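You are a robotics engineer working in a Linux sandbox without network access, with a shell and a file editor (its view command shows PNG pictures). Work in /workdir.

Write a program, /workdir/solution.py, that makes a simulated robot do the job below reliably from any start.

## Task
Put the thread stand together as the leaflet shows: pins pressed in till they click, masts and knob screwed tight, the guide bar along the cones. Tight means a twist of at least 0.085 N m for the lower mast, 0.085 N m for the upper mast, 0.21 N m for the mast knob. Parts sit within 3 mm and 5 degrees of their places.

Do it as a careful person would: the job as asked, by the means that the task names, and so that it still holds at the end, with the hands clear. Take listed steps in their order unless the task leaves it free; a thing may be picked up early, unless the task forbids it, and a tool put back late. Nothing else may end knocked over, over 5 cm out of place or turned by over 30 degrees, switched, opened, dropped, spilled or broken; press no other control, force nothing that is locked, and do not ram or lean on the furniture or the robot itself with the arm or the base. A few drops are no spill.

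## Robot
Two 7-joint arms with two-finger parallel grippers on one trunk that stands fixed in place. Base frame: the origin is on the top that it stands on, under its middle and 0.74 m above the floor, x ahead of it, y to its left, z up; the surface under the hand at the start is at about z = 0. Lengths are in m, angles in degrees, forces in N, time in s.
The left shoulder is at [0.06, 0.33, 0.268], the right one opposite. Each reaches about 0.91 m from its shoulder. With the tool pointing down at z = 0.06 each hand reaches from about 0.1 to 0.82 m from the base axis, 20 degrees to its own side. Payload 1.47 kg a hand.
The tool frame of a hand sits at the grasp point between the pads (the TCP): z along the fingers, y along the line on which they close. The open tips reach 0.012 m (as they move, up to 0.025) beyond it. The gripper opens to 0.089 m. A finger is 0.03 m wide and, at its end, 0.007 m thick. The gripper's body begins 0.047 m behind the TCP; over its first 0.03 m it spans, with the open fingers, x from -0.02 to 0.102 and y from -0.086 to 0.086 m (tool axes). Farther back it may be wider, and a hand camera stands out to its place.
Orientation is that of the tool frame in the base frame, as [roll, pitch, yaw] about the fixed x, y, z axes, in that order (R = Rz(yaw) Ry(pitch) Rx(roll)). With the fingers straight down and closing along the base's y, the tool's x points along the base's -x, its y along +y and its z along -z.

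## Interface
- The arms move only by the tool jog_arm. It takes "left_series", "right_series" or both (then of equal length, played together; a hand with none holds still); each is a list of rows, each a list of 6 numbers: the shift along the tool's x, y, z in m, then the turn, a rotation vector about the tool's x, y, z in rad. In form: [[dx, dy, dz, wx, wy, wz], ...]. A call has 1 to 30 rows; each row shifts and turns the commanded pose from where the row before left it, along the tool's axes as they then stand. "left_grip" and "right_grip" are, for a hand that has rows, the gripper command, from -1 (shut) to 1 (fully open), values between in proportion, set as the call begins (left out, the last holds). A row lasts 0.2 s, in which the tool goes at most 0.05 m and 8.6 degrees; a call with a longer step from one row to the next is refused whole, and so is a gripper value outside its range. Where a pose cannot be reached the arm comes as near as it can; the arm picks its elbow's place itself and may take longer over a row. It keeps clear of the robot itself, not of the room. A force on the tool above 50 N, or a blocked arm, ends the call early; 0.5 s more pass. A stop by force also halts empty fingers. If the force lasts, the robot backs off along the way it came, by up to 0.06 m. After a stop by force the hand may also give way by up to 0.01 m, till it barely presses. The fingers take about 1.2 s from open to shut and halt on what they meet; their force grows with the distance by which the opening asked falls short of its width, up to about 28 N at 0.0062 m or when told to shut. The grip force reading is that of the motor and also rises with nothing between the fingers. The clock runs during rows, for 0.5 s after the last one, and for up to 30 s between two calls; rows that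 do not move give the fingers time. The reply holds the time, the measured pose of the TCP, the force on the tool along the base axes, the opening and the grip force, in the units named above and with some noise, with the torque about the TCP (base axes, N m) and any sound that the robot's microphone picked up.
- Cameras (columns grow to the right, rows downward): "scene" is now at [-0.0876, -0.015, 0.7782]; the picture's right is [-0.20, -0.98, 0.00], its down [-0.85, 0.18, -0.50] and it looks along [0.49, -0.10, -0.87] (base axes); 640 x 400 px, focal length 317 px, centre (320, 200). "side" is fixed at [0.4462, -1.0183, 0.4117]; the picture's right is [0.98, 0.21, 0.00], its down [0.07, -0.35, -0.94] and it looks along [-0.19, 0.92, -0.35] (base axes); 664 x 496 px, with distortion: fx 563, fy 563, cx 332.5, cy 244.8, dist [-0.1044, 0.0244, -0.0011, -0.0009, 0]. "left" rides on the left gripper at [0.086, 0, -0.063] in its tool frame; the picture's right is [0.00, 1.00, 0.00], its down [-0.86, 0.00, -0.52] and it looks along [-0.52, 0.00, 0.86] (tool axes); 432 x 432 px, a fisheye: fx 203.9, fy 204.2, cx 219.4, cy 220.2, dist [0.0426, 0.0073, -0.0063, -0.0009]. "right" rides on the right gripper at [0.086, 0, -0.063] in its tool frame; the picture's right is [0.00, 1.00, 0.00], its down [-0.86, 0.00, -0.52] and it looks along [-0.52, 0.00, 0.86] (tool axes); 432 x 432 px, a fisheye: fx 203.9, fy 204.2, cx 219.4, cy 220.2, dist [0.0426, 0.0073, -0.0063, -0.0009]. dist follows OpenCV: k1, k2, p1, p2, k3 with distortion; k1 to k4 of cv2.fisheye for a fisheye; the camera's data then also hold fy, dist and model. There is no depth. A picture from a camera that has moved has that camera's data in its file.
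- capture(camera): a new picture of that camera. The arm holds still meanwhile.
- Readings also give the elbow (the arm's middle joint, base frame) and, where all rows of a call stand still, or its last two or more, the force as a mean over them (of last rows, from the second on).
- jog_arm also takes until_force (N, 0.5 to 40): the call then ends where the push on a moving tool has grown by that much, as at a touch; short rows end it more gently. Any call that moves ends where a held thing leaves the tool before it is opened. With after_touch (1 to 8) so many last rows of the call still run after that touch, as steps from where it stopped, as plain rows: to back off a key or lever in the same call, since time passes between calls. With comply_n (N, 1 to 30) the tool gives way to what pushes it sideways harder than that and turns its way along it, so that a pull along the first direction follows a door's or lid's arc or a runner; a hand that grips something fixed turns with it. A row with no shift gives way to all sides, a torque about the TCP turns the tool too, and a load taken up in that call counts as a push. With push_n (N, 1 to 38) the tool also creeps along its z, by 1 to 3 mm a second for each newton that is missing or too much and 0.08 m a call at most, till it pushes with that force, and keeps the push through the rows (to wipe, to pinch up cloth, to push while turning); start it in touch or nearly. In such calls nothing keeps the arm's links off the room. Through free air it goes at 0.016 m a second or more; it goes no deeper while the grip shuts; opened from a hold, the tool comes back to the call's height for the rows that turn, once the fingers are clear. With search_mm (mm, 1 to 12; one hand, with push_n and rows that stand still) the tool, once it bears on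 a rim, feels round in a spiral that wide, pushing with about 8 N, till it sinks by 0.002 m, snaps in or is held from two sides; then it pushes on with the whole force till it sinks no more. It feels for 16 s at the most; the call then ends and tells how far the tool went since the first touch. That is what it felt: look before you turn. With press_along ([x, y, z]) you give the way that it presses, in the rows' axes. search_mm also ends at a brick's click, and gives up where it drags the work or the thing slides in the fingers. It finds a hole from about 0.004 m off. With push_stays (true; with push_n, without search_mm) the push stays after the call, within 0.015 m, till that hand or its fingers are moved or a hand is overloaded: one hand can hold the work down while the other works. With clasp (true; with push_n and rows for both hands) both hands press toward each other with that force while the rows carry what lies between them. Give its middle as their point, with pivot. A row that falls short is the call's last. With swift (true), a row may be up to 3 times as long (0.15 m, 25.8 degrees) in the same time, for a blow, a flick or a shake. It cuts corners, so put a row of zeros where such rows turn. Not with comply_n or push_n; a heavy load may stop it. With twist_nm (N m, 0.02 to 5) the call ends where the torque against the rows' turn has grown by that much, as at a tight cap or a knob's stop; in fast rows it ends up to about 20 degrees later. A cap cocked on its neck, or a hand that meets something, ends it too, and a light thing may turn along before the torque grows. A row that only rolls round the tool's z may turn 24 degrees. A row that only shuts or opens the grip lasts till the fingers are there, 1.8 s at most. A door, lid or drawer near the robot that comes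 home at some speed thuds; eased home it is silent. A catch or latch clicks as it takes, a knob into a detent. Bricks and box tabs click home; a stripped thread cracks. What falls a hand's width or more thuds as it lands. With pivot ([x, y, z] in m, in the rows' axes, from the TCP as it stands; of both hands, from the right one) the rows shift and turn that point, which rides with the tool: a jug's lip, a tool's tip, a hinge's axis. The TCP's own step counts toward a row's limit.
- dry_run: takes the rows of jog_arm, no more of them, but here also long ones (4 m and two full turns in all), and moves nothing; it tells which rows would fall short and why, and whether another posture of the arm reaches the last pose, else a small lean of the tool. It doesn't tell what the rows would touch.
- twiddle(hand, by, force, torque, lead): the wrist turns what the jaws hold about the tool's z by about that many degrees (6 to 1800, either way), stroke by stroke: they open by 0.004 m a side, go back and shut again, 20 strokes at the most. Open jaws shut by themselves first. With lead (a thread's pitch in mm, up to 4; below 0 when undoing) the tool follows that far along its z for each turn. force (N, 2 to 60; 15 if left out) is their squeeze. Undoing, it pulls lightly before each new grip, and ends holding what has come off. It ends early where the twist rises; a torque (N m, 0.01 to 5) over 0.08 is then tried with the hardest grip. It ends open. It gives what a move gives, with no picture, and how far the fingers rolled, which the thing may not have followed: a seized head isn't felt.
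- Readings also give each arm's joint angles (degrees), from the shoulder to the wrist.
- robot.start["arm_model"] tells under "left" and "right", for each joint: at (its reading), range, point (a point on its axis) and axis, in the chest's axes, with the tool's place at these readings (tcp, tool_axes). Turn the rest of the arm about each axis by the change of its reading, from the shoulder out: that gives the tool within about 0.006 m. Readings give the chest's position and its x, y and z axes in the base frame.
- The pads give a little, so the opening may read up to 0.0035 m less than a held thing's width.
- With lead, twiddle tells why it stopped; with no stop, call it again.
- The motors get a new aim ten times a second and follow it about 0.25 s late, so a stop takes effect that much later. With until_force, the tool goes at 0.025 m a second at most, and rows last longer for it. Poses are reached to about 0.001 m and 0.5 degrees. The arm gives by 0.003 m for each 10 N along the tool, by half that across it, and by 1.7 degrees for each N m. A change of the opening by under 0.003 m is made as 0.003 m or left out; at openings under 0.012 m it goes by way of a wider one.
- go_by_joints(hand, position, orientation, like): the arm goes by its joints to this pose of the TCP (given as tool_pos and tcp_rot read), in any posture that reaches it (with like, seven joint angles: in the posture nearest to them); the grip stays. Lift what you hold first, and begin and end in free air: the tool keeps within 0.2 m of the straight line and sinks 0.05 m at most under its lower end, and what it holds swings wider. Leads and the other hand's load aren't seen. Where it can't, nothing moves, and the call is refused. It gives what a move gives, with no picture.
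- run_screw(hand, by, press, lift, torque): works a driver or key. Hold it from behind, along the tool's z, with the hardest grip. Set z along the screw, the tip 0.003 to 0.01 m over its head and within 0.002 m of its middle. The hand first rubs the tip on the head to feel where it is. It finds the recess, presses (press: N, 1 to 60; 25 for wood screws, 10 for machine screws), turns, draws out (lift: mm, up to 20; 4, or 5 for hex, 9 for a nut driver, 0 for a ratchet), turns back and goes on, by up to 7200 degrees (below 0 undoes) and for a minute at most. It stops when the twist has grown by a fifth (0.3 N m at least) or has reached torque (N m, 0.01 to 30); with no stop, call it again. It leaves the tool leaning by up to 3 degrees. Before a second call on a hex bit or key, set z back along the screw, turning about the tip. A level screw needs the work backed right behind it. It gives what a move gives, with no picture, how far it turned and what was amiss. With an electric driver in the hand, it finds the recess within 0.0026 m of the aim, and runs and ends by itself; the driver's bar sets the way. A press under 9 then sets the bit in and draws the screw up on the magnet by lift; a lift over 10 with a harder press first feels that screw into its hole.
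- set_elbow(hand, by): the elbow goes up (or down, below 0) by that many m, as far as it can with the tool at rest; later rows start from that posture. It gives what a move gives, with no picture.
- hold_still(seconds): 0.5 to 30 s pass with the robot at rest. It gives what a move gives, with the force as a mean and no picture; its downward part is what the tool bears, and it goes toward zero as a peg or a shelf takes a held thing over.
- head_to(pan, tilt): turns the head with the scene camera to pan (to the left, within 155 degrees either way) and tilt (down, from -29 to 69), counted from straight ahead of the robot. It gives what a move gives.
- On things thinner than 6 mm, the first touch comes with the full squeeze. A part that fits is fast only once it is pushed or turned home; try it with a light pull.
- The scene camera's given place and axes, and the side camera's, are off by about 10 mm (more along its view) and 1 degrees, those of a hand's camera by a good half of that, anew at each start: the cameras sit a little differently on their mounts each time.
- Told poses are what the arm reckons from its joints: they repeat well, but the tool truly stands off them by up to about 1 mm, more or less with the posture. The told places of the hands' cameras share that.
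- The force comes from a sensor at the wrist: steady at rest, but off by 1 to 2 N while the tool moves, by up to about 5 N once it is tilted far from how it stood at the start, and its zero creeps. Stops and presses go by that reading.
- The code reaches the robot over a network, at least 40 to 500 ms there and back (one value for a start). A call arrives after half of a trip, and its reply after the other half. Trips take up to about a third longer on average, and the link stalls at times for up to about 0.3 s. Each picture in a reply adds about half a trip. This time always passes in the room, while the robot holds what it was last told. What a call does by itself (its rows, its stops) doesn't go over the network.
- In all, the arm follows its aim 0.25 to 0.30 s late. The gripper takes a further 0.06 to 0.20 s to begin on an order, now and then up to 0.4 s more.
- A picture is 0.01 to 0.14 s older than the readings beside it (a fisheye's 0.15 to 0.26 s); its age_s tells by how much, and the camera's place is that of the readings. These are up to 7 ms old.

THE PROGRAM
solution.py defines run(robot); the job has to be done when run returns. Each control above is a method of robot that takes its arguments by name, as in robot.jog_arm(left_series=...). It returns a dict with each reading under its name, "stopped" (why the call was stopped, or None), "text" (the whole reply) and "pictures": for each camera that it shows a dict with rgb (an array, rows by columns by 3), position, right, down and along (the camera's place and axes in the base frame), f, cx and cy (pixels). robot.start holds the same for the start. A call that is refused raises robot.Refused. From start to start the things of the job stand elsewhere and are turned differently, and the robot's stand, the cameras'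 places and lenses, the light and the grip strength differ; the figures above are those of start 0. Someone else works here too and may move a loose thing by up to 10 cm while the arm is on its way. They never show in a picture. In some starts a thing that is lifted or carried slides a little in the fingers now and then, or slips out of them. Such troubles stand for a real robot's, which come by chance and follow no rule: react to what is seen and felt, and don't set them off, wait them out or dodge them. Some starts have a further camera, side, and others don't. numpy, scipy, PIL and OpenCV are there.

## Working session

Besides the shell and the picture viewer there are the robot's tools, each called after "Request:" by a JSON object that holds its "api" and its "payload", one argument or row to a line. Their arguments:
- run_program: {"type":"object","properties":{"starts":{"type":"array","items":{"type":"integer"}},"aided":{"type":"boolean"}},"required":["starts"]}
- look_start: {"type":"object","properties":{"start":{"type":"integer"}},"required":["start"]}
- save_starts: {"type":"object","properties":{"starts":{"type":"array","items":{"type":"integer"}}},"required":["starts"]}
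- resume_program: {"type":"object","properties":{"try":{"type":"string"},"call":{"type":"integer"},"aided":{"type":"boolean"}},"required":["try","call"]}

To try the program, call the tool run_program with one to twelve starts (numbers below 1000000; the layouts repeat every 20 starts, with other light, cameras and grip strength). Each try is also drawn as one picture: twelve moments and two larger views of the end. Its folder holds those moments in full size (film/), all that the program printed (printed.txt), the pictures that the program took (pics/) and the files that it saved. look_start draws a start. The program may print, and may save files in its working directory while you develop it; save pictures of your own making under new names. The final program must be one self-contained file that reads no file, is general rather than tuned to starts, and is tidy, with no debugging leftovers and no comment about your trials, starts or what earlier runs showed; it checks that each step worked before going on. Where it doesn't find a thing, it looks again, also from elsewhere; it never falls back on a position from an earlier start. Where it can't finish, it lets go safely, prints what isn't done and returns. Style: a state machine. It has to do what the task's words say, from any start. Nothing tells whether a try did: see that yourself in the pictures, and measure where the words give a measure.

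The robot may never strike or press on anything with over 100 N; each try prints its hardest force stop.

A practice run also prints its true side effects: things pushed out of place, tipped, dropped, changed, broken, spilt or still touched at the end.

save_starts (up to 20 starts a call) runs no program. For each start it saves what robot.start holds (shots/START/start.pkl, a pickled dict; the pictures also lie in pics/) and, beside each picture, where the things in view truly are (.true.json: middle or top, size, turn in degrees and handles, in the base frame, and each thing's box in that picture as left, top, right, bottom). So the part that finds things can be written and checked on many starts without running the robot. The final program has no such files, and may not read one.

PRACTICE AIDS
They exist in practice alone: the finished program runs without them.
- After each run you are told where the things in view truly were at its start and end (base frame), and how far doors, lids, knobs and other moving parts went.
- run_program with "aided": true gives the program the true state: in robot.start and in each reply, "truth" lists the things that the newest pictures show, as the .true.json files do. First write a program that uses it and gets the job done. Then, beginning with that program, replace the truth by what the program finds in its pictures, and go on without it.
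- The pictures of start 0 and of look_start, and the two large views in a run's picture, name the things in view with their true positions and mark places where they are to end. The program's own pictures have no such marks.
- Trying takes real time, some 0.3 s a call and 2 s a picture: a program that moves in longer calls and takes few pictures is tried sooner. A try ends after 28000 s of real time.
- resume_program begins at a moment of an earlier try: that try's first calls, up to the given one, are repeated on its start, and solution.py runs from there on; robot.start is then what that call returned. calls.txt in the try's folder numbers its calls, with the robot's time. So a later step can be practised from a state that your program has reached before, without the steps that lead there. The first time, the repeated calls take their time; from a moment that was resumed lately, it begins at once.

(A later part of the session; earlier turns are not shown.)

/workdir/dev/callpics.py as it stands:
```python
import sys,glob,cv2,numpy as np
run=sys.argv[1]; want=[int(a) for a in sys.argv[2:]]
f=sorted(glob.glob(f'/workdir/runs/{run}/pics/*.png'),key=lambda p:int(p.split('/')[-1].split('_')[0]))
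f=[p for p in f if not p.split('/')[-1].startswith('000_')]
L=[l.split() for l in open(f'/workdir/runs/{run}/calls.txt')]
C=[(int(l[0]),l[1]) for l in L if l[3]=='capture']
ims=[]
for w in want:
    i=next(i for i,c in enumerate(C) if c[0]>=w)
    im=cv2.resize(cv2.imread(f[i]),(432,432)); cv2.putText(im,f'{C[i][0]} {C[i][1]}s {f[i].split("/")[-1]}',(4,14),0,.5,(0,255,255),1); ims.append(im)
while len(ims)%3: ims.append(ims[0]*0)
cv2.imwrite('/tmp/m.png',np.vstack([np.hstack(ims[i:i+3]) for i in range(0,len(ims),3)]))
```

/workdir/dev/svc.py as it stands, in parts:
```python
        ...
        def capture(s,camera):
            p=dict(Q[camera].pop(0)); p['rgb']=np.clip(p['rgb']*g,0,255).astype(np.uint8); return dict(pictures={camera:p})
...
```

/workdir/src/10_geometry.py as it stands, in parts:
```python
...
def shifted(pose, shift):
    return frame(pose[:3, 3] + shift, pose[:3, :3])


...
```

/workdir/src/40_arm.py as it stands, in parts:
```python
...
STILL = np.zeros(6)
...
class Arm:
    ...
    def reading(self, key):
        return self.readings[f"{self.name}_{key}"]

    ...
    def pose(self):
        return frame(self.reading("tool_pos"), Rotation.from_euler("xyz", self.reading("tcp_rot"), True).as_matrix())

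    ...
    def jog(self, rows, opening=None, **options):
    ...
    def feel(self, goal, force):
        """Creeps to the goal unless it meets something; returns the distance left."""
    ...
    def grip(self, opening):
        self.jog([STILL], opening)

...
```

View /tmp/m.png

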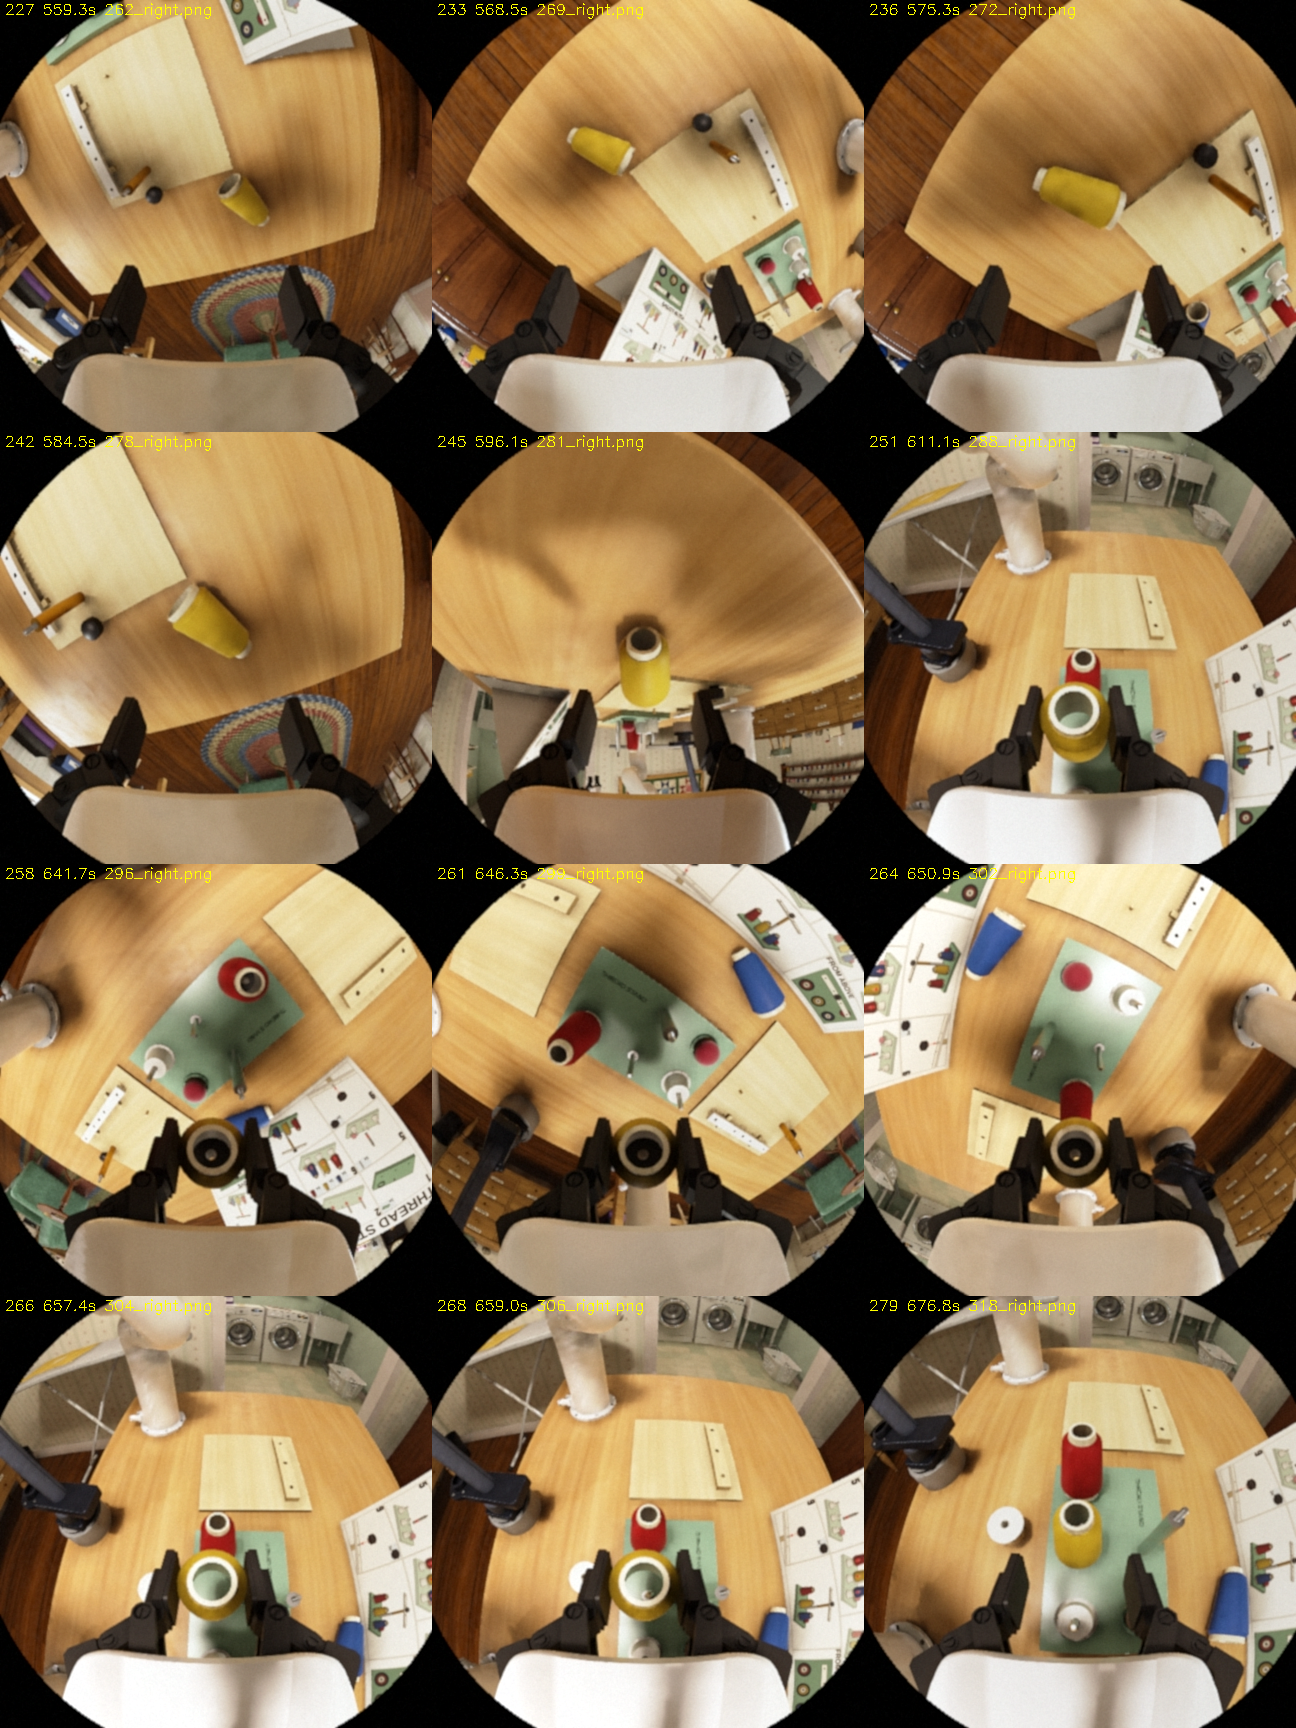

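```bash
cd /workdir; grep -n -i "holder\|cone" src/30_parts* src/45_plan* | cut -c1-220; cat src/40_arm*
```

```text
src/30_parts.py:105:def cone_kind(colour):
src/30_parts.py:106:    return Kind(f"{colour.__name__} cone", colour, (Drum((10, 51), (13, 55.5), (86, 40.5), (91, 27)),),
src/30_parts.py:113:CONE_PLAY = 0.0024  # how far a cone can shift from the middle of its holder
src/30_parts.py:116:HOLDER = Kind("holder", white, (Drum((0, 49), (4, 49)), Drum((4, 41), (35.5, 34.5))),
src/30_parts.py:123:CONES = tuple(map(cone_kind, (red, yellow, blue)))
src/30_parts.py:131:PIN_BOARD, CONE_BOARD = (Kind("board", pale, (Box((-x, x), (-y, y), (0, 8)),), round=False)
src/45_plan.py:74:            + [Step(f"{side} holder", HOLDER, hole, 0.093, 0.023, 0.023, [(0, 27), (0, 33)]) for side, hole in holes]
src/45_plan.py:77:            + [Step(kind.name, kind, hole, 0.093, 0.026, 0.026, [(0, 58), (0, 72)]) for kind, hole in zip(CONES, HOLES)]
# ---------------------------------------------------------------- the arms

OPEN = 0.089
STILL = np.zeros(6)
CRUISE = 0.135  # a height over every loose part
SWING = 0.32  # a distance from its foot at which the arm is clear of whatever it turns
WRIST = -0.28 * Z  # in the tool frame
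FOLDED = 0.225  # with the wrist this near the shoulder, the elbow is at its stop and the arm may stall
GIVE = np.array([0.00015, 0.00015, 0.0003])  # how far the hanging tool yields to a newton
FOREARM = 0.065  # radius round the line from the elbow to the wrist
# The blocks of a finger in mm: half the width, the span outward from the pad, the span back from the tip.
FINGER = ((16, 0, 7, 0, 6), (16, 0, 15, 6, 44), (16, 5, 28, 44, 54), (16, 5, 38, 54, 66), (8, 10, 43, 61, 100))
HOUSING = (Box((-22, 22), (-50, 50), (-80, -47)), Box((-32, 32), (-54, 54), (-115, -80)),
           Box((-39, 39), (-50, 50), (-180, -115)), Box((-55, 55), (-55, 55), (-310, -180)),
           Box((72, 112), (-16, 16), (-100, -58)), Box((36, 80), (-7, 7), (-130, -90)))


class Setback(Exception):
    """Something did not go as planned."""


class Dropped(Setback):
    """The held part left the fingers."""


class Overload(Setback):
    """The force on the tool passed the robot's limit."""


class OutOfReach(Setback):
    """The arm did not get where it was sent."""


MISHAPS = {"left the tool": Dropped, "passed its limit": Overload, "blocked": OutOfReach}


def tip_reach(opening):
    """How far the finger tips lie beyond the TCP."""
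    return float(np.sqrt(0.055 ** 2 - (opening / 2 - 0.009) ** 2) - 0.030)


def fingers(opening):
    half, tip = opening * 500, tip_reach(opening) * 1000
    return [Box((-x, x), (side * (half + inner), side * (half + outer)), (tip - back, tip - front))
            for side in (-1, 1) for x, inner, outer, front, back in FINGER]


@cache
def hull_points(opening_mm):
    """Points all over the gripper and the wrist, in the tool frame."""
    return np.vstack([box.skin(0.009) for box in fingers(opening_mm / 1000)]
                     + [box.skin(step) for box, step in zip(HOUSING, (0.011, 0.02, 0.03, 0.04, 0.016, 0.02))])


def gripper_points(opening):
    return hull_points(round(opening * 1000))


class Arm:
    """One arm with its gripper and hand camera."""

    def __init__(self, robot, name, readings):
        self.robot, self.name, self.readings = robot, name, readings
        self.model = robot.start["arm_model"][name]
        self.shoulder = np.add(self.model["point"][0], readings["chest position"])
        self.foot = flat(self.shoulder)
        self.sense = np.sign(self.model["axis"][6][2])
        self.side = np.sign(self.foot[1])
        self.mount, self.tint = np.eye(4), 1.0
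        self.cargo = None  # points of what it holds, in the tool frame
        self.heard = ""

    def reading(self, key):
        return self.readings[f"{self.name}_{key}"]

    @property
    def pose(self):
        return frame(self.reading("tool_pos"), Rotation.from_euler("xyz", self.reading("tcp_rot"), True).as_matrix())

    @property
    def force(self):
        return np.array(self.reading("force"))

    @property
    def laden(self):
        return self.cargo is not None

    @property
    def bulk(self):
        """The points that ride on the tool."""
        return np.vstack([gripper_points(self.opening), self.cargo]) if self.laden else gripper_points(OPEN)

    @property
    def opening(self):
        return float(np.clip(self.reading("grip_width"), 0.0, OPEN))

    @property
    def askew(self):
        """Whether the elbow or the wrist has wandered to the side, as they do over many moves."""
        angles = np.abs(self.reading("joint angles"))
        return angles[2] > 30 or angles[4] > 60

    def facing(self, position, roll):
        """A pose with the fingers down and the camera turned by `roll` from pointing away from the arm's foot."""
        return frame(position, tool_rotation(bearing(position - self.foot) + roll))

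    def roll(self, pose):
        return wrap(tool_yaw(pose[:3, :3]) - bearing(pose[:3, 3] - self.foot))

    def route(self, goals, shift=0.04, angle=7.5, start=None):
        """Poses through the goals that go round the arm's foot and never wind the wrist past its stop."""
        poses = [self.pose if start is None else start]
        wrist = self.sense * self.reading("joint angles")[6] if start is None else 0.0
        roll = wrist + wrap(self.roll(poses[0]) - wrist)
        for goal in goals:
            start = poses[-1]
            a, b = start[:3, 3] - self.foot, goal[:3, 3] - self.foot
            change = self.roll(goal) - roll
            if abs(wrap(change)) < 30:
                change = wrap(change)
            yaw, turned = bearing(a) + roll, change + wrap(bearing(b) - bearing(a))
            room, wrist_room = (min(enough, *(gap(apply(pose, point), self.foot) for pose in (start, goal)))
                                for point, enough in ((0 * Z, SWING), (WRIST, 0.24)))
            tipped = between(start[:3, 2], goal[:3, 2])
            count = max(1.0, np.linalg.norm(b - a) / shift, np.hypot(turned, tipped) / angle)
            for t in np.linspace(0, 1, int(np.ceil(count)) + 1)[1:]:
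                p, along = a + t * (b - a), unit(start[:3, 2] + t * (goal[:3, 2] - start[:3, 2]))
                ahead, aside, _ = turn(Z, -bearing(p)) @ along * WRIST[2]
                least = max(room, np.sqrt(max(0.0, wrist_room ** 2 - aside ** 2)) - ahead)
                p[:2] *= max(1.0, least / gap(p, 0 * Z))
                poses.append(frame(self.foot + p, tool_rotation(yaw + t * turned, along)))
            roll += change
        return poses

    def way_up(self, pose, points, floor, room):
        """Poses that lift the points on the tool over a floor, and take the tool this far from the foot at least."""
        lowest, outward = apply(pose, points)[:, 2].min(), flat(pose[:3, 3] - self.foot)
        low, high = (shifted(pose, Z * max(0.0, height - lowest)) for height in (CRUISE, floor))
        return [low, shifted(high, room * unit(outward) - outward)] if np.linalg.norm(outward) < room else [high]

    def way_out(self, pose, other):
        """Poses that lead from one beside or behind the foot to its front, past the head post."""
        angle, outward = bearing(pose[:3, 3] - self.foot), flat(pose[:3, 3] - self.foot)
        gate = 60 * np.sign(angle)
        if abs(angle) < 90 or bearing(other[:3, 3] - self.foot) / gate > 1:
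            return []
        drawn_in = shifted(pose, unit(outward) * min(0.0, 0.23 - np.linalg.norm(outward)))
        return [drawn_in, frame(self.foot, turn(Z, gate - angle)) @ shifted(drawn_in, -self.foot)]

    def joints(self, angles):
        """The points and the axes of the joints, and the tool's pose, at these joint angles."""
        model, points, axes = self.model, [], []
        link = frame(self.readings["chest position"], np.transpose(self.readings["chest axes"]))
        for point, axis, change in zip(np.array(model["point"]), model["axis"], angles - model["at"]):
            points.append(apply(link, point))
            axes.append(link[:3, :3] @ axis)
            link = link @ frame(point, turn(axis, change)) @ frame(-point)
        return np.array(points), np.array(axes), link @ frame(model["tcp"], np.transpose(model["tool_axes"]))

    def forearm(self, goals):
        """The points that the forearm and the wrist pass as the joints follow the goals with the least turning."""
        angles, passed = np.array(self.reading("joint angles")), []
        for pose in self.route(goals):
            for _ in range(2):
                points, axes, tool = self.joints(angles)
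                rates = np.hstack([np.cross(axes, tool[:3, 3] - points), axes]).T
                miss = step_between(tool, pose).reshape(2, 3) @ tool[:3, :3].T
                angles += np.degrees(np.linalg.lstsq(rates, miss.ravel(), rcond=0.01)[0])
            line = np.linspace(points[3], points[4], 10)
            passed += [*line, *(line - 0.035 * axes[3]), points[4] + 0.03 * axes[5], points[4] - 0.065 * axes[5]]
        return np.array(passed)

    def reaches(self, goals):
        for coarseness in (1, 2, 4):
            poses = self.route(goals, 0.08 * coarseness, 25 * coarseness)
            if len(poses) <= 31:
                break
        rows = [step_between(a, b).tolist() for a, b in zip(poses, poses[1:])]
        try:
            return "fall short" not in self.robot.dry_run(**{f"{self.name}_series": rows})["text"]
        except self.robot.Refused:
            return False

    def jog(self, rows, opening=None, **options):
        options[f"{self.name}_series"] = [row.tolist() for row in rows]
        if opening is not None:
            options[f"{self.name}_grip"] = float(np.clip(2 * opening / OPEN - 1, -1, 1))
        reply = self.robot.jog_arm(**options)
        self.readings.update(reply)
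        self.heard += str(reply.get("heard"))
        stop = reply["stopped"] or ""
        for words, mishap in MISHAPS.items():
            if words in stop:
                raise mishap(stop)
        if stop and not options.keys() & {"until_force", "search_mm", "twist_nm"}:
            raise Setback(stop)
        return stop

    def move(self, *goals, opening=None, rest=0, exact=True):
        """Goes through the goals, then stands still for `rest` rows."""
        for _ in range(3):
            poses, rows = self.route(goals), []
            for a, b in zip(poses, poses[1:]):
                whole = step_between(a, b)
                parts = int(max(np.linalg.norm(whole[:3]) / 0.048, np.linalg.norm(whole[3:]) / 0.145))
                for left in range(parts + 1, 0, -1):
                    rows.append(step_between(a, b) / left)
                    a = a @ twisted(rows[-1])
            rows += [STILL] * rest
            for first in range(0, len(rows), 30):
                self.jog(rows[first:first + 30], opening)
                opening = None
            miss, goals = step_between(self.pose, goals[-1]), goals[-1:]
            if not exact or np.linalg.norm(miss[:3]) < 0.003 and np.linalg.norm(miss[3:]) < 0.02:
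                return
            if np.linalg.norm(miss[:3]) > 0.02 or np.linalg.norm(miss[3:]) > 0.1:
                break
        raise OutOfReach(f"the {self.name} arm fell short")

    def straighten(self, pose):
        """Goes by the joints to a pose in free air, with the elbow over the line from the foot to the hand."""
        first = np.sign(self.model["axis"][0][2]) * bearing(pose[:3, 3] - self.foot)
        with suppress(self.robot.Refused):
            self.readings.update(self.robot.go_by_joints(
                hand=self.name, position=pose[:3, 3].tolist(), like=[float(first), -35, 0, 130, 0, 85, 0],
                orientation=Rotation.from_matrix(pose[:3, :3]).as_euler("xyz", True).tolist()))

    def feel(self, goal, force):
        """Creeps to the goal unless it meets something; returns the distance left."""
        whole = step_between(self.pose, goal)
        length = max(float(np.linalg.norm(whole[:3])), 1e-4)
        marks = np.r_[np.arange(0, length - 0.014, max(0.005, length / 20)),
                      np.arange(max(0, length - 0.012), length, 0.002), length]
        start = self.pose
        poses = [start @ twisted(whole * mark / length) for mark in marks]
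        touched = self.jog([step_between(a, b) for a, b in zip(poses, poses[1:])], until_force=force)
        left = float(np.linalg.norm(step_between(self.pose, goal)[:3]))
        if left > 0.008 and not touched:
            raise OutOfReach(f"the {self.name} arm fell short")
        return left

    def seek(self, radius_mm, force):
        """Feels round for the hole under what it holds and pushes that down; tells whether it sank."""
        start = self.pose
        stop = self.jog([STILL] * 5, search_mm=radius_mm, push_n=force, press_along=(-Z @ start[:3, :3]).tolist())
        return "it sank" in stop or self.pose[2, 3] < start[2, 3] - 0.0055

    def centre(self, play):
        """Leans what it holds to four sides of a loose seat, and shifts it away from those that push back."""
        start, pushes = shifted(self.pose, 0.001 * Z), []
        for side in (0 * Z, X, -X, Y, -Y):
            self.move(shifted(start, play * side), rest=2, exact=False)
            pushes.append(flat(self.force))
        shift = np.clip(0.0004 * sum(push - pushes[0] for push in pushes), -0.8 * play, 0.8 * play)
        self.move(shifted(start, shift - 0.001 * Z), exact=False)

    def press(self, force):
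        """Shifts the aim slowly, so that the tool comes to push down with this force and not sideways."""
        shift = (self.force - force * Z) * GIVE
        with suppress(Overload):
            self.jog([np.r_[shift @ self.pose[:3, :3] / 4, 0, 0, 0]] * 4)

    def screw(self, angle, torque):
        """Turns what is between the fingers clockwise; returns how far, and whether it is tight."""
        reply = self.robot.twiddle(hand=self.name, by=angle, force=25, torque=torque, lead=PITCH * 1000)
        self.readings.update(reply)
        return reply["fingers rolled"], "torque asked" in str(reply["stopped"])

    def nip_up(self, torque):
        """Adds one slow stroke, as the quick ones can end by easing the threads back a little."""
        self.grip(0.0)
        self.jog([np.radians([0, 0, 0, 0, 0, 1])] * 15, twist_nm=torque)

    def grip(self, opening):
        self.jog([STILL], opening)

    def look(self):
        view = View(self.robot.capture(camera=self.name)["pictures"][self.name], self.mount, self.tint)
        for box in fingers(self.opening) + [HOUSING[0], Box((-22, 22), (-70, 70), (-80, -50))]:
            view.blank(apply(self.pose, box.skin(0.02)))
        return view
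```

```bash
cd /workdir; cat runs/047_start224/printed.txt; python3 - <<'E'
L=[l.split() for l in open('/workdir/runs/047_start224/calls.txt')]
p=0
out=[]
for l in L:
    t=float(l[1]); d=t-p; p=t
    if d>9 and l[3]=='jog_arm': out.append((l[0],t,round(d,1)))
print(out)
E
sed -n '/^class Step/,/^def leaflet_steps/p' src/*; sed -n '/^def leaflet_steps/,/^$/p' src/*
```

```text
Setback with the red cone: the part does not go on
Setback with the red cone: the part does not go on
The thread stand is together.
[]
class Step:
    """One step of the leaflet.  Heights are those of the part's foot over the table."""
    name: str
    kind: Kind
    place: np.ndarray  # in the base's frame
    meets: float  # where the part first meets what takes it
    rests: float  # where it rests once it is put on
    home: float  # where it ends, after pressing or screwing
    grips: list  # (x, z) in mm: points of the part for the middle of the pads
    torque: float = 0.0  # the least twist that counts as tight
    rolled: float = 0.0  # how far it has been screwed since it was put on
    part: Thing = None  # once the step is done

    @property
    def needs_force(self):
        return self.home < self.rests

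    @property
    def most_lean(self):
        """How far the tool may lean on the part while it fastens it."""
        return 25 if self.kind is PIN else 10

    @property
    def slack(self):
        """How much higher than expected the part may seem to rest; a mast can slide in the fingers unseen."""
        return 0.04 if self.kind.thin else min(0.005, 0.6 * (self.meets - self.rests))

    def seat(self, base, height):
        return base @ frame(flat(self.place) + Z * height)

    def holds(self, thing, base):
        """Whether a thing stands in this place, though perhaps not home or askew."""
        foot = apply(inverse(self.seat(base, self.rests)), thing.pose[:3, 3])
        return gap(foot, 0 * Z) < 0.004 and self.home - self.rests - 0.006 < foot[2] < 0.005 and thing.tilt < 8


def skew(thing, base):
    """The least turn that would set a long thing along the base."""
    return 0.0 if thing.kind.round else wrap(2 * (bearing(base[:3, 0]) - bearing(thing.pose[:3, 0]))) / 2


def leaflet_steps():
def leaflet_steps():
    holes = list(zip(("left", "middle", "right"), HOLES))
    return ([Step(f"{side} pin", PIN, hole, 0.020, 0.018, 0.008, [(0, 37)]) for side, hole in holes]
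            + [Step(f"{side} holder", HOLDER, hole, 0.093, 0.023, 0.023, [(0, 27), (0, 33)]) for side, hole in holes]
            + [Step("pincushion", CUSHION, RING, 0.028, 0.020, 0.020, [(0, 31), (0, 25)]),
               Step("lower mast", LOWER_MAST, STUD, 0.033, 0.024, 0.020, [(0, 72), (0, 86)], torque=0.085)]
            + [Step(kind.name, kind, hole, 0.093, 0.026, 0.026, [(0, 58), (0, 72)]) for kind, hole in zip(CONES, HOLES)]
            + [Step("upper mast", UPPER_MAST, STUD, 0.138, 0.125, 0.120, [(0, 58), (0, 70)], torque=0.085),
               Step("guide bar", BAR, STUD, 0.223, 0.205, 0.205, [(x, 11) for x in (0, 28, -28, 36, -36)]),
               Step("knob", KNOB, STUD, 0.223, 0.219, 0.213, [(0, 24), (0, 12)], torque=0.21)])
```

```bash
cd /workdir; cmp solution.py bak/solution_046_untested.py && echo same; sed -n 95,135p src/30_parts.py; sed -n '/^def in_fingers/,/^$/p' src/*; python3 - <<'E'
L=[l.split() for l in open('/workdir/runs/047_start224/calls.txt')]
p=0
s=''
for l in L:
    t=float(l[1]); d=t-p; p=t
    if 170<int(l[0])<330: s+=f"{l[0]}:{l[3][0]}{d:.1f} "
print(s)
E
```

```text
same
        self.lies_at = min(self.tilts, key=lambda tilt: abs(tilt - 90))
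        self.thin = self.colour in (steel, brass)
        self.girth = float(np.ptp(self.body[0].corners[:, 1]))
        self.size = float(np.linalg.norm(self.corners - self.middle, axis=1).max())

    @cached_property
    def skin(self):
        return np.vstack([solid.skin(0.003) for solid in self.solids])


def cone_kind(colour):
    return Kind(f"{colour.__name__} cone", colour, (Drum((10, 51), (13, 55.5), (86, 40.5), (91, 27)),),
                (Drum((0, 47), (10, 45)), Drum((91, 27.5), (99, 26))),
                spots=(Spot(99, 19), Spot(0, 40, side=-1)), tilts=(0, 60, 95))


PIN_COLLAR = 0.015  # the height of finger tips that rest on it
PITCH = 0.001  # of the threads
CONE_PLAY = 0.0024  # how far a cone can shift from the middle of its holder
PIN = Kind("pin", steel, (Drum((0, 8), (80, 8), (85, 3)), Drum((12, 16), (14, 16))),
           spots=(Spot(14, 16, channel="yellowness"),), tilts=(0, 94), perch=0.010)
HOLDER = Kind("holder", white, (Drum((0, 49), (4, 49)), Drum((4, 41), (35.5, 34.5))),
              spots=(Spot(35.5, 9), Spot(0, 9, side=-1)), tilts=(0, 102, 180))
CUSHION = Kind("pincushion", crimson, (Drum((21, 37), (27, 38.5), (33, 32), (36.5, 20), (38, 6)),),
               (Drum((0, 32), (2, 35), (21, 35.5)),), brown, tilts=(0, 87, 180))
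LOWER_MAST = Kind("lower mast", steel, (Drum((0, 16), (100, 16)), Drum((100, 6), (118, 6))),
                  spots=(Spot(100, 16, channel="yellowness"),))
UPPER_MAST = Kind("upper mast", brass, (Drum((0, 16), (85, 16)),), (Drum((85, 6), (103, 6)),))
CONES = tuple(map(cone_kind, (red, yellow, blue)))
BAR = Kind("guide bar", white, (Box((-105, 105), (-10, 10), (0, 8)),),
           spots=tuple(Spot(8, 6, (x, 0)) for x in (-90, -30, 0, 30, 90)), tilts=(0, 10, 28), perch=0.018, round=False)
BAR_ON_EDGE = Kind("guide bar", white, (Box((-105, 105), (-4, 4), (0, 20)),), tilts=(0, 8), round=False)
KNOB = Kind("knob", black, (Drum((0, 18), (6, 18)), Drum((6, 30), (18, 30), (20, 20), (21, 6))),
            spots=(Spot(0, 6, side=-1),), tilts=(0, 85, 180))
SLAB = Kind("base", green, (Box((-125, 125), (-75, 75), (19.8, 20)),),
            spots=tuple(Spot(20, 8.5, 1000 * hole) for hole in HOLES), round=False)
PIN_BOARD, CONE_BOARD = (Kind("board", pale, (Box((-x, x), (-y, y), (0, 8)),), round=False)
                         for x, y in ((110, 110), (130, 120)))
LEAFLET = Kind("leaflet", white, (Box((-210, 210), (-0.5, 0.5), (0, 300)),), tilts=(30,), round=False)


def in_fingers(expected, tool, view):
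    """A held thing as the hand camera shows it, for it may have slid or, if it is long, swung."""
    ways = (tool[:3, 2], -Z)[:1 + (between(tool[:3, 2], -Z) > 5)]
    poses = [shifted(expected.pose, way * length) for way in ways for length in np.arange(-0.004, 0.04, 0.002)]
    if not expected.kind.round:
        poses += [turned_about(tool @ frame(0.018 * Z), Y, angle) @ expected.pose for angle in range(-30, 31)]
    slipped = max((Thing(expected.kind, pose) for pose in poses),
                  key=lambda thing: verdict(thing, [view]) - 3 * np.linalg.norm(thing.centre - expected.centre))
    kept, slipped = (refine(thing, [view], [0.0015, 0.0003, 0.003, 0.2, 1.5, 0.2], tool[:3, :3], (3, 2, 2))
                     for thing in (expected, slipped))
    return max(kept, slipped,
               key=lambda thing: thing.score + verdict(thing, [view], strict=True) + 0.15 * (thing is kept))
# ---------------------------------------------------------------- the arms

171:c0.2 172:j1.1 173:j2.7 174:j2.0 175:j2.0 176:j4.3 177:c0.2 178:j3.8 179:j1.3 180:j1.2 181:j1.5 182:c0.1 183:d0.3 184:j6.1 185:d0.6 186:j4.1 187:c0.2 188:j1.4 189:j4.3 190:j1.4 191:j2.1 192:j3.6 193:c0.2 194:j3.8 195:j1.3 196:t49.6 197:j0.9 198:t57.1 199:j1.5 200:j2.8 201:j1.4 202:j1.7 203:c0.1 204:d0.3 205:j5.3 206:c0.1 207:d0.3 208:j4.3 209:c0.1 210:d0.3 211:j4.2 212:c0.2 213:d6.0 214:j5.3 215:c0.1 216:j1.3 217:j3.1 218:j2.0 219:j2.0 220:j6.7 221:j0.9 222:c0.1 223:j3.8 224:j1.9 225:j5.4 226:j2.1 227:d0.1 228:j3.5 229:c0.1 230:d0.3 231:j4.3 232:c0.1 233:d0.2 234:j4.3 235:c0.2 236:j6.8 237:j0.9 238:c0.1 239:j3.7 240:j2.1 241:j5.8 242:j2.0 243:j6.8 244:j1.0 245:c0.1 246:j3.6 247:j1.2 248:j1.5 249:d0.2 250:j4.4 251:c0.2 252:d0.2 253:j4.3 254:c0.2 255:d0.2 256:j4.3 257:c0.1 258:d5.8 259:j5.3 260:d0.3 261:d0.5 262:d0.5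 263:d1.0 264:d0.1 265:d0.6 266:d0.3 267:j4.3 268:c0.1 269:j1.2 270:j3.5 271:j2.0 272:j2.5 273:j6.8 274:j3.4 275:j1.3 276:c0.1 277:j1.6 278:c0.2 279:j3.8 280:j4.2 281:j1.2 282:j1.3 283:j1.2 284:j1.3 285:j1.2 286:j1.0 287:j1.3 288:j1.5 289:c0.1 290:d0.3 291:j6.7 292:j2.8 293:d0.6 294:j2.9 295:c0.2 296:j1.2 297:j4.1 298:j2.1 299:j2.1 300:j4.3 301:c0.1 302:j3.5 303:j4.1 304:j1.2 305:j1.3 306:j1.2 307:j1.3 308:j1.3 309:j0.8 310:j1.3 311:j1.6 312:c0.2 313:d0.3 314:j5.0 315:d0.6 316:j4.5 317:c0.1 318:j1.2 319:j3.9 320:j1.8 321:j2.1 322:j3.6 323:c0.2 324:j3.7 325:j4.1 326:j1.2 327:j1.3 328:j1.2 329:j1.3 
```

```bash
cd /workdir; python3 dev/callpics.py 047_start224 215 222 232 238 245 251 268 278 289; sed -n '/^class Planner/,$p' src/45_plan.py; sed -n '1,/^class Step/p' src/45_plan.py
```

```text
class Planner:
    """Finds the cheapest plan for a part.  Each test is made only once a plan is the cheapest left."""

    def __init__(self, table, step, part, lessons):
        self.table, self.step, self.part = table, step, part
        self.fumbled, self.ruled_out = lessons.fumbled, list(lessons.ruled_out)
        self.obstacles = table.obstacles(but=part)
        self.in_place = step.holds(part, table.base)
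        self.detour = 5.0 + 3.0 * lessons.set_downs if lessons.set_downs < 6 else np.inf  # the cost of one more
        self.queue, self.count = [], itertools.count()
        self.sequels, self.supposing = {}, False

    def offer(self, cost, test, plan):
        if cost < np.inf:
            heapq.heappush(self.queue, (cost, next(self.count), test, plan))

    def offer_grasps(self):
        table, step = self.table, self.step
        over_seat = step.seat(table.base, step.rests + 0.04)[:3, 3]
        regrasp = min(strain(arm, arm.facing(over_seat, 0)) for arm in table.arms)  # to fasten it from above
        ends = ENDS.get(step.kind, []) if (self.part.fallen or step.kind is BAR) and not self.supposing else []
        for grasp in grasps(step, self.part, table.supports, step.most_lean if self.in_place else 180, ends):
            cost = grasp.cost + step.needs_force * (3.0 * (grasp.lean > 10) + regrasp * (grasp.lean > step.most_lean))
            for arm in table.arms:
                reluctance = 2.5 * self.fumbled.count(arm) + 1.5 * (arm not in table.out)
                self.offer(cost + reluctance + strain(arm, grasp.pose), self.take, Plan(arm, grasp))

    def from_table(self):
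        self.offer_grasps()
        return self.best()[1]

    def from_hand(self, arm, grasp):
        self.offer_ends(0.0, Plan(arm, grasp))
        self.offer(30.0, self.reach, Plan(arm, grasp, grasp.pose, to_seat=False))
        return self.best()[1]

    def best(self):
        while self.queue and len(self.ruled_out) < 250:
            cost, _, test, plan = heapq.heappop(self.queue)
            poses = [pose for pose in (plan.grasp.pose, plan.place) if pose is not None]
            if not any(arm is plan.arm and alike(pose, old) for arm, old in self.ruled_out for pose in poses):
                if test(cost, plan):
                    return cost, plan
        raise Setback(f"there is no way to take the {self.part.kind.name}")

    def take(self, cost, plan):
        narrow = replace(plan.grasp, opening=plan.grasp.width + 0.006)
        if plan.grasp.opening > narrow.opening and self.part.fallen and not self.supposing:
            self.offer(cost + 12.0, self.take, replace(plan, grasp=narrow))
        cost += crowding(plan.grasp, plan.grasp.pose, self.obstacles, self.table.supports)
        cost += 4.0 * (clearance(apply(plan.grasp.pose, gripper_points(plan.grasp.width)), self.obstacles) < 0.002)
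        if self.in_place:
            trued = self.part.pose @ frame(rotation=turn(Z, skew(self.part, self.table.base)))
            self.offer(cost, self.reach, replace(plan, place=trued @ inverse(plan.grasp.hold)))
        elif self.part.kind is BAR_ON_EDGE:
            pushed = shifted(plan.grasp.pose, 0.011 * Z) @ frame(0.02 * Y)
            self.offer_place(cost, replace(plan, place=pushed, to_seat=False))
        else:
            self.offer_ends(cost, plan)

    def offer_ends(self, cost, plan):
        self.offer(cost + self.detour, self.aside, plan)
        if plan.grasp.lean < 95 and not (plan.grasp.by_end and self.step.needs_force):
            self.offer(cost + 14.0 * plan.grasp.by_end, self.seat, plan)

    def offer_place(self, cost, plan):
        arm = plan.arm
        cost += (between(plan.place[:3, 2], -Z) / 45) ** 2 + abs(arm.roll(plan.place) - arm.roll(plan.grasp.pose)) / 400
        self.offer(cost + strain(arm, plan.place), self.put, plan)

    def seat(self, cost, plan):
        seat = self.step.seat(self.table.base, self.step.rests)
        for yaw in range(0, 360, 15 if self.part.kind.round else 180):
            self.offer_place(cost, replace(plan, place=seat @ frame(rotation=turn(Z, yaw)) @ inverse(plan.grasp.hold)))

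    @cached_property
    def lay_bys(self):
        return self.table.lay_bys(self.part)

    def aside(self, cost, plan):
        for more, spot in self.lay_bys:
            for tilt, place in set_downs(plan.grasp, self.part.kind, spot):
                if tilt < self.part.tilt + (-45 if self.supposing else 45):
                    later = self.detour * (tilt > 0)
                    self.offer_place(cost + more + later, replace(plan, place=place, to_seat=False, sequel=later + 2.0))

    def put(self, cost, plan):
        cost += crowding(plan.grasp, plan.place, self.obstacles, self.table.supports)
        self.offer(cost, self.look_ahead if plan.sequel and not self.supposing else self.reach, plan)

    def look_ahead(self, cost, plan):
        """Adds what it would cost to go on from a set-down, as far as that is more than was guessed."""
        part = Thing(self.part.kind, plan.place @ plan.grasp.hold)
        key = tuple(np.round(np.r_[50 * flat(part.centre), 4 * part.pose[:3, 2 * part.kind.round]]))
        if key not in self.sequels:
            self.sequels[key] = self.cost_from(part)
        self.offer(cost + max(0.0, self.sequels[key] - plan.sequel), self.reach, plan)

    def cost_from(self, part):
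        points, supports = apply(part.pose, part.kind.skin[::7]), self.table.supports
        moved = gap(part.centre, self.part.centre) > 0.06 or between(part.pose[:3, 2], self.part.pose[:3, 2]) > 40
        if not moved or sunk(points, supports) > 0.001 or clearance(points, self.obstacles) < 0.012:
            return np.inf
        planner = copy(self)
        planner.part = Thing(part.kind, shifted(part.pose, sunk(apply(part.pose, part.kind.skin), supports) * Z))
        planner.queue, planner.supposing = [], True
        planner.offer_grasps()
        try:
            return planner.best()[0]
        except Setback:
            return np.inf

    def reach(self, cost, plan):
        if self.supposing:
            return True
        table, arm, grasp = self.table, plan.arm, plan.grasp
        table.make_room(arm)
        there = [arm.pose] if arm.laden else table.free_way(arm, grasp.before(grasp.pose)) + [grasp.pose]
        over = shifted(plan.place, (HOVER + plan.to_seat * (self.step.meets - self.step.rests)) * Z)
        bulk = np.vstack([gripper_points(grasp.width), grasp.load(self.part.kind)])
        onward = [] if self.in_place else table.way(arm, there[-1], over, bulk, self.part)
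        away = grasp.before(plan.place)
        if table.allows(arm, there + onward + [plan.place, away, shifted(away, 0.08 * Z)], self.part):
            return True
        self.ruled_out.append((arm, plan.place if arm.laden or table.allows(arm, there, self.part) else grasp.pose))
        return False
# ---------------------------------------------------------------- planning grasps

STAND = Kind("stud and ring", None, (Drum((20, 7), (33, 7), at=STUD), Drum((20, 44), (28, 44), at=RING)))
COLUMN = Kind("column", None, (Drum((0, 130), (20, 130)), Drum((20, 105), (300, 105))))
POST = Kind("head post", None, (Drum((0, 100), (700, 100), at=(-0.01, 0)), Box((-115, 75), (-32, 32), (88, 108))))
SWEEP = Kind("room in which the guide bar turns", None, (Drum((-18, 210), (8, 210)),))
EASEL = Kind("leaflet", None, (Box((-210, 210), (-120, 0), (0, 306)),))
UNSEEN = Kind("what has not been seen yet", None, (Box((-1000, 1000), (-1000, 1000), (0, 270)),))
RACK = Kind("pin rack", None, (Box((-35, 35), (-16, 16), (-10, 12)),))
PEG = Kind("mast peg", None, (Drum((0, 7), (16, 7)),))
RESTS = Kind("bar rests", None, (Box((-64, -52), (-21, 21), (-10, 0)), Box((52, 64), (-21, 21), (-10, 0))))
HOVER = 0.04  # a carried part waits this far over what takes it, in case it has slid
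LEAFLET_GIVE = 0.006  # the leaflet slides away from a finger that grazes it
# Grips, as in a step, that serve to draw a long part into the open.
ENDS = {PIN: [(0, z) for z in (62, 76, 13, 3, 83)], BAR: [(x, 20) for x in (86, -86, 100, -100)],
        LOWER_MAST: [(0, z) for z in (45, 15, 105, -6)], UPPER_MAST: [(0, z) for z in (38, 12, 90, -6)]}


def clearance(points, obstacles, most=0.05):
    """The least distance of the points from the obstacles, if under `most`."""
    least = most
    for thing in obstacles:
        near = points[np.sum((points - thing.centre) ** 2, axis=1) < (thing.kind.size + least) ** 2]
        if len(near):
            least = min(least, float(thing.distance(near).min()) + LEAFLET_GIVE * (thing.kind is EASEL))
    return least


@dataclass(eq=False)
class Step:
```

View /tmp/m.png

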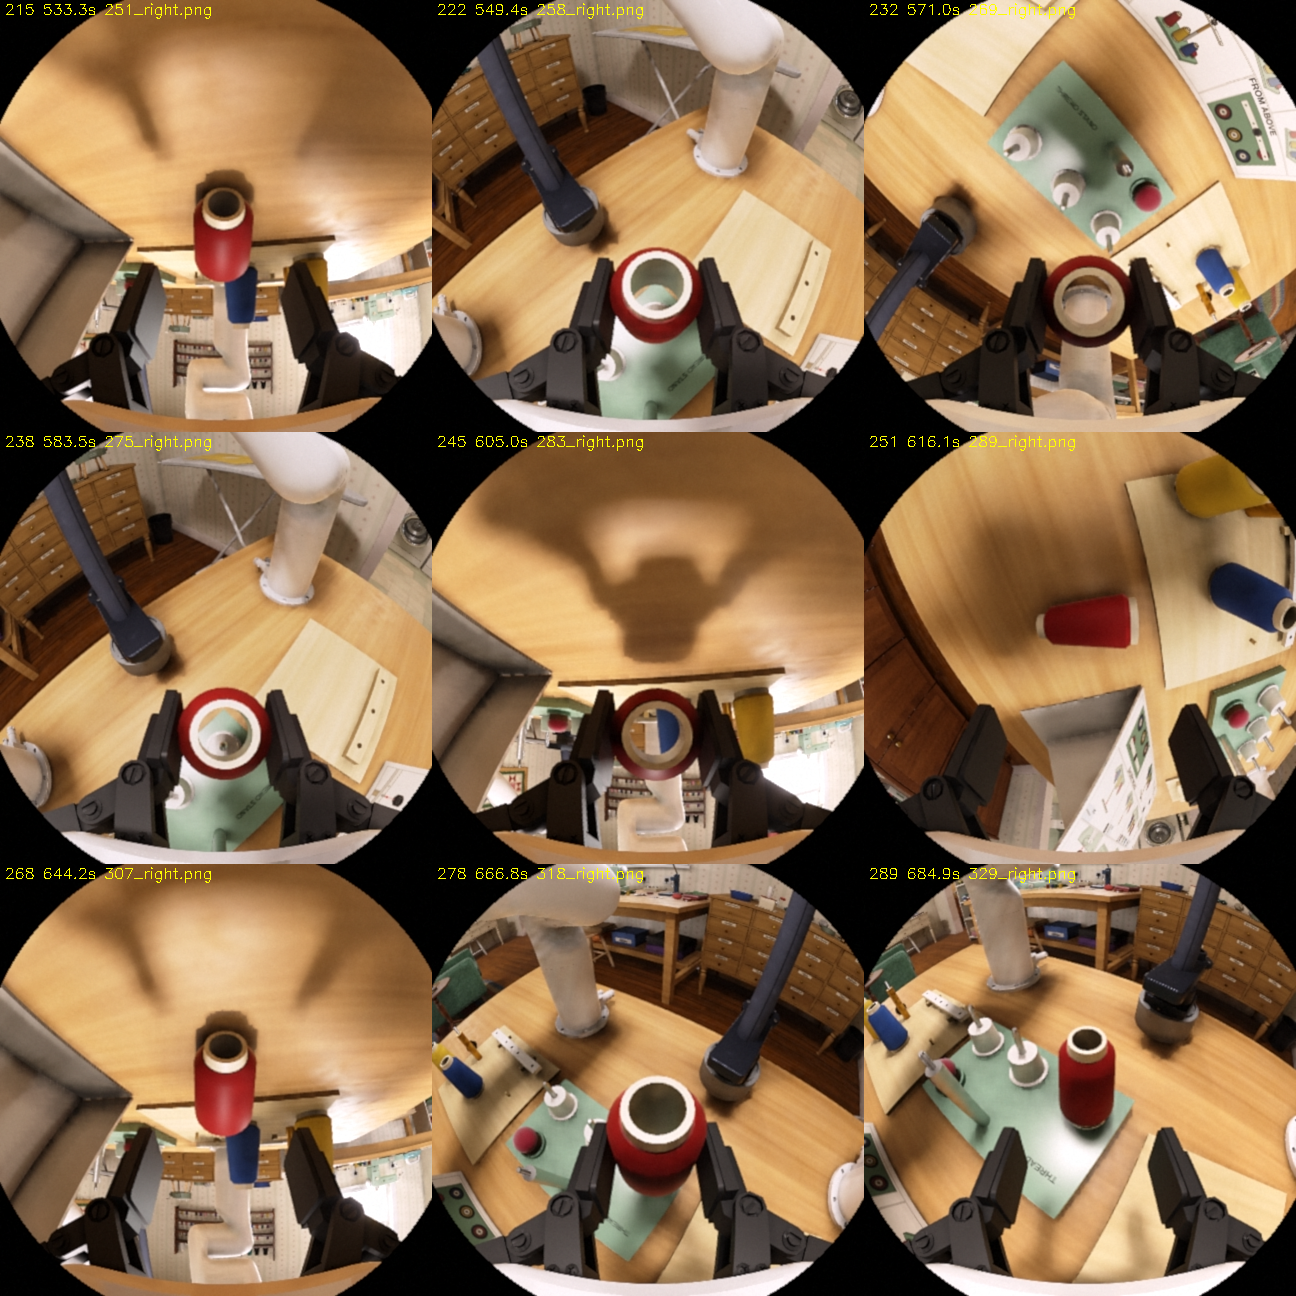

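```bash
cd /workdir; cat dev/build.sh; cat > dev/exp_jam.py <<'E'

def run(robot):
    r = dict(robot.start); r.update(robot.hold_still(seconds=0.5))
    print([k for k in robot.start])
    class A(Arm):
        def __init__(s, robot, name, readings):
            s.robot, s.name, s.readings, s.heard = robot, name, readings, ""
    arm = A(robot, "right", r)
    def tell(tag):
        c = robot.capture(camera="right")
        print(tag, "tool", arm.pose[:3, 3].round(4), "z", arm.pose[:3, 2].round(3), "F", arm.force, "M", arm.reading("moment"), "w", arm.opening)
        for t in c.get("truth", []):
            s = str(t)
            if ("cone" in s and "board" not in s): print("   ", s[:330])
    tell("hover")
    arm.feel(shifted(arm.pose, -0.048 * Z), 3.0)
    arm.feel(shifted(arm.pose, -0.063 * Z), 6.0); print("F at stop", arm.force)
    arm.jog([STILL] * 3); tell("stuck")
    arm.grip(arm.opening + 0.02); arm.jog([STILL] * 3); tell("released")
E
dev/build.sh dev/exp_jam.py
```

```text
#!/bin/bash
cd /workdir
python3 - "$@" <<'P'
import glob,sys
fs=sorted(glob.glob('src/*.py'))+sys.argv[1:]
open('solution.py','w').write('\n\n\n'.join(open(f).read().strip('\n') for f in fs)+'\n')
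P
python3 -m py_compile solution.py && wc -l solution.py
2162 solution.py
```

Request:
{"api": "resume_program", "payload": {
  "try": "047_start222",
  "call": 251,
  "aided": true
}}

```text
start 222: the program ran to its end; ended at 623 s after 9 calls; force stops 0; side effects: none; picture: runs/048_start222/film.png
truly, at the start (base frame, m): thread stand base middle [0.314, -0.101, 0.017], turned -83.0 degrees; cone holder middle [0.103, 0.239, 0.018], turned 77.0 degrees; quilting thread cone middle [0.494, -0.362, 0.058], turned 35.0 degrees; cone holder middle [0.254, 0.177, 0.026], turned -82.0 degrees; quilting thread cone middle [0.494, -0.492, 0.058], turned -40.0 degrees; cone holder middle [0.253, 0.101, 0.026], turned -82.0 degrees; quilting thread cone middle [0.492, -0.157, 0.022], turned -8.0 degrees; stand pincushion middle [0.346, 0.09, 0.027], turned -20.0 degrees; guide bar middle [0.296, -0.395, 0.022], turned -83.0 degrees; cone pin middle [0.373, 0.26, 0.053], turned -82.0 degrees; cone pin middle [0.382, 0.195, 0.053], turned -82.0 degrees; cone pin middle [0.392, 0.131, 0.053], turned -82.0 degrees; lower mast middle [0.356, -0.302, 0.067], turned -83.0 degrees; upper mast middle [0.376, -0.471, 0.06], turned -83.0 degrees; mast knob middle [0.38, -0.514, 0.019], turned -83.0 degrees; pin board middle [0.313, 0.185, 0.011], turned -82.0 degrees
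truly, at the end (base frame, m): thread stand base middle [0.314, -0.101, 0.017], turned -83.0 degrees; quilting thread cone middle [0.269, -0.021, 0.076], turned 87.0 degrees; cone holder middle [0.279, -0.105, 0.041], turned -104.0 degrees; quilting thread cone middle [0.278, -0.105, 0.076], turned 122.0 degrees; cone holder middle [0.269, -0.021, 0.041], turned -92.0 degrees; quilting thread cone middle [0.492, -0.157, 0.022], turned -8.0 degrees; stand pincushion middle [0.363, -0.177, 0.039], turned -47.0 degrees; guide bar middle [0.297, -0.395, 0.022], turned -83.0 degrees; cone pin middle [0.279, -0.105, 0.051], turned -135.0 degrees; cone pin middle [0.29, -0.189, 0.051], turned -120.0 degrees; cone pin middle [0.269, -0.02, 0.051], turned -108.0 degrees; lower mast middle [0.359, -0.095, 0.079], turned -52.0 degrees; upper mast middle [0.376, -0.471, 0.06], turned -83.0 degrees; mast knob middle [0.38, -0.514, 0.019], turned -83.0 degrees; cone board middle [0.384, -0.384, 0.011], turned -83.0 degrees; pin board middle [0.313, 0.185, 0.011], turned -82.0 degrees
'name': 'cone holder', 'centre': [0.279, -0.105, 0.04], 'size': [0.049, 0.049, 0.035], 'yaw': -104.0, 'tilt': 0, 'foot_top_z': [0.023, 0.058]}
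    {'name': 'quilting thread cone', 'centre': [0.278, -0.105, 0.076], 'size': [0.056, 0.056, 0.1], 'yaw': 122.0, 'tilt': 0, 'foot_top_z': [0.026, 0.126]}
    {'name': 'cone holder', 'centre': [0.269, -0.021, 0.041], 'size': [0.049, 0.049, 0.035], 'yaw': -92.0, 'tilt': 1, 'foot_top_z': [0.023, 0.059]}
    {'name': 'quilting thread cone', 'centre': [0.492, -0.157, 0.022], 'size': [0.056, 0.056, 0.1], 'yaw': -8.0, 'tilt': 95, 'foot_top_z': [-0.019, 0.063]}
    {'name': 'cone pin', 'centre': [0.279, -0.105, 0.051], 'size': [0.016, 0.016, 0.085], 'yaw': -135.0, 'tilt': 0, 'foot_top_z': [0.008, 0.093]}
    {'name': 'cone pin', 'centre': [0.29, -0.189, 0.051], 'size': [0.016, 0.016, 0.085], 'yaw': -120.0, 'tilt': 0, 'foot_top_z': [0.008, 0.093]}
    {'name': 'cone pin', 'centre': [0.269, -0.02, 0.051], 'size': [0.016, 0.016, 0.085], 'yaw': -108.0, 'tilt': 1, 'foot_top_z': [0.008, 0.093]}
released tool [ 0.2783 -0.113   0.1087] z [-0.143  0.871 -0.469] F [-0.2 -0.5  0.5] M [-0.01, -0.02, -0.02] w 0.0628
    {'name': 'cone holder', 'centre': [0.29, -0.189, 0.041], 'size': [0.049, 0.049, 0.035], 'yaw': 175.0, 'tilt': 0, 'foot_top_z': [0.023, 0.058]}
    {'name': 'quilting thread cone', 'centre': [0.269, -0.021, 0.076], 'size': [0.056, 0.056, 0.1], 'yaw': 87.0, 'tilt': 1, 'foot_top_z': [0.026, 0.127]}
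    {'name': 'cone holder', 'centre': [0.279, -0.105, 0.041], 'size': [0.049, 0.049, 0.035], 'yaw': -104.0, 'tilt': 0, 'foot_top_z': [0.023, 0.058]}
    {'name': 'quilting thread cone', 'centre': [0.278, -0.105, 0.076], 'size': [0.056, 0.056, 0.1], 'yaw': 122.0, 'tilt': 0, 'foot_top_z': [0.026, 0.126]}
    {'name': 'cone holder', 'centre': [0.269, -0.021, 0.041], 'size': [0.049, 0.049, 0.035], 'yaw': -92.0, 'tilt': 1, 'foot_top_z': [0.023, 0.059]}
    {'name': 'quilting thread cone', 'centre': [0.492, -0.157, 0.022], 'size': [0.056, 0.056, 0.1], 'yaw': -8.0, 'tilt': 95, 'foot_top_z': [-0.019, 0.063]}
    {'name': 'cone pin', 'centre': [0.279, -0.105, 0.051], 'size': [0.016, 0.016, 0.085], 'yaw': -135.0, 'tilt': 0, 'foot_top_z': [0.008, 0.093]}
    {'name': 'cone pin', 'centre': [0.29, -0.189, 0.051], 'size': [0.016, 0.016, 0.085], 'yaw': -120.0, 'tilt': 0, 'foot_top_z': [0.008, 0.093]}
    {'name': 'cone pin', 'centre': [0.269, -0.02, 0.051], 'size': [0.016, 0.016, 0.085], 'yaw': -108.0, 'tilt': 1, 'foot_top_z': [0.008, 0.093]}
```

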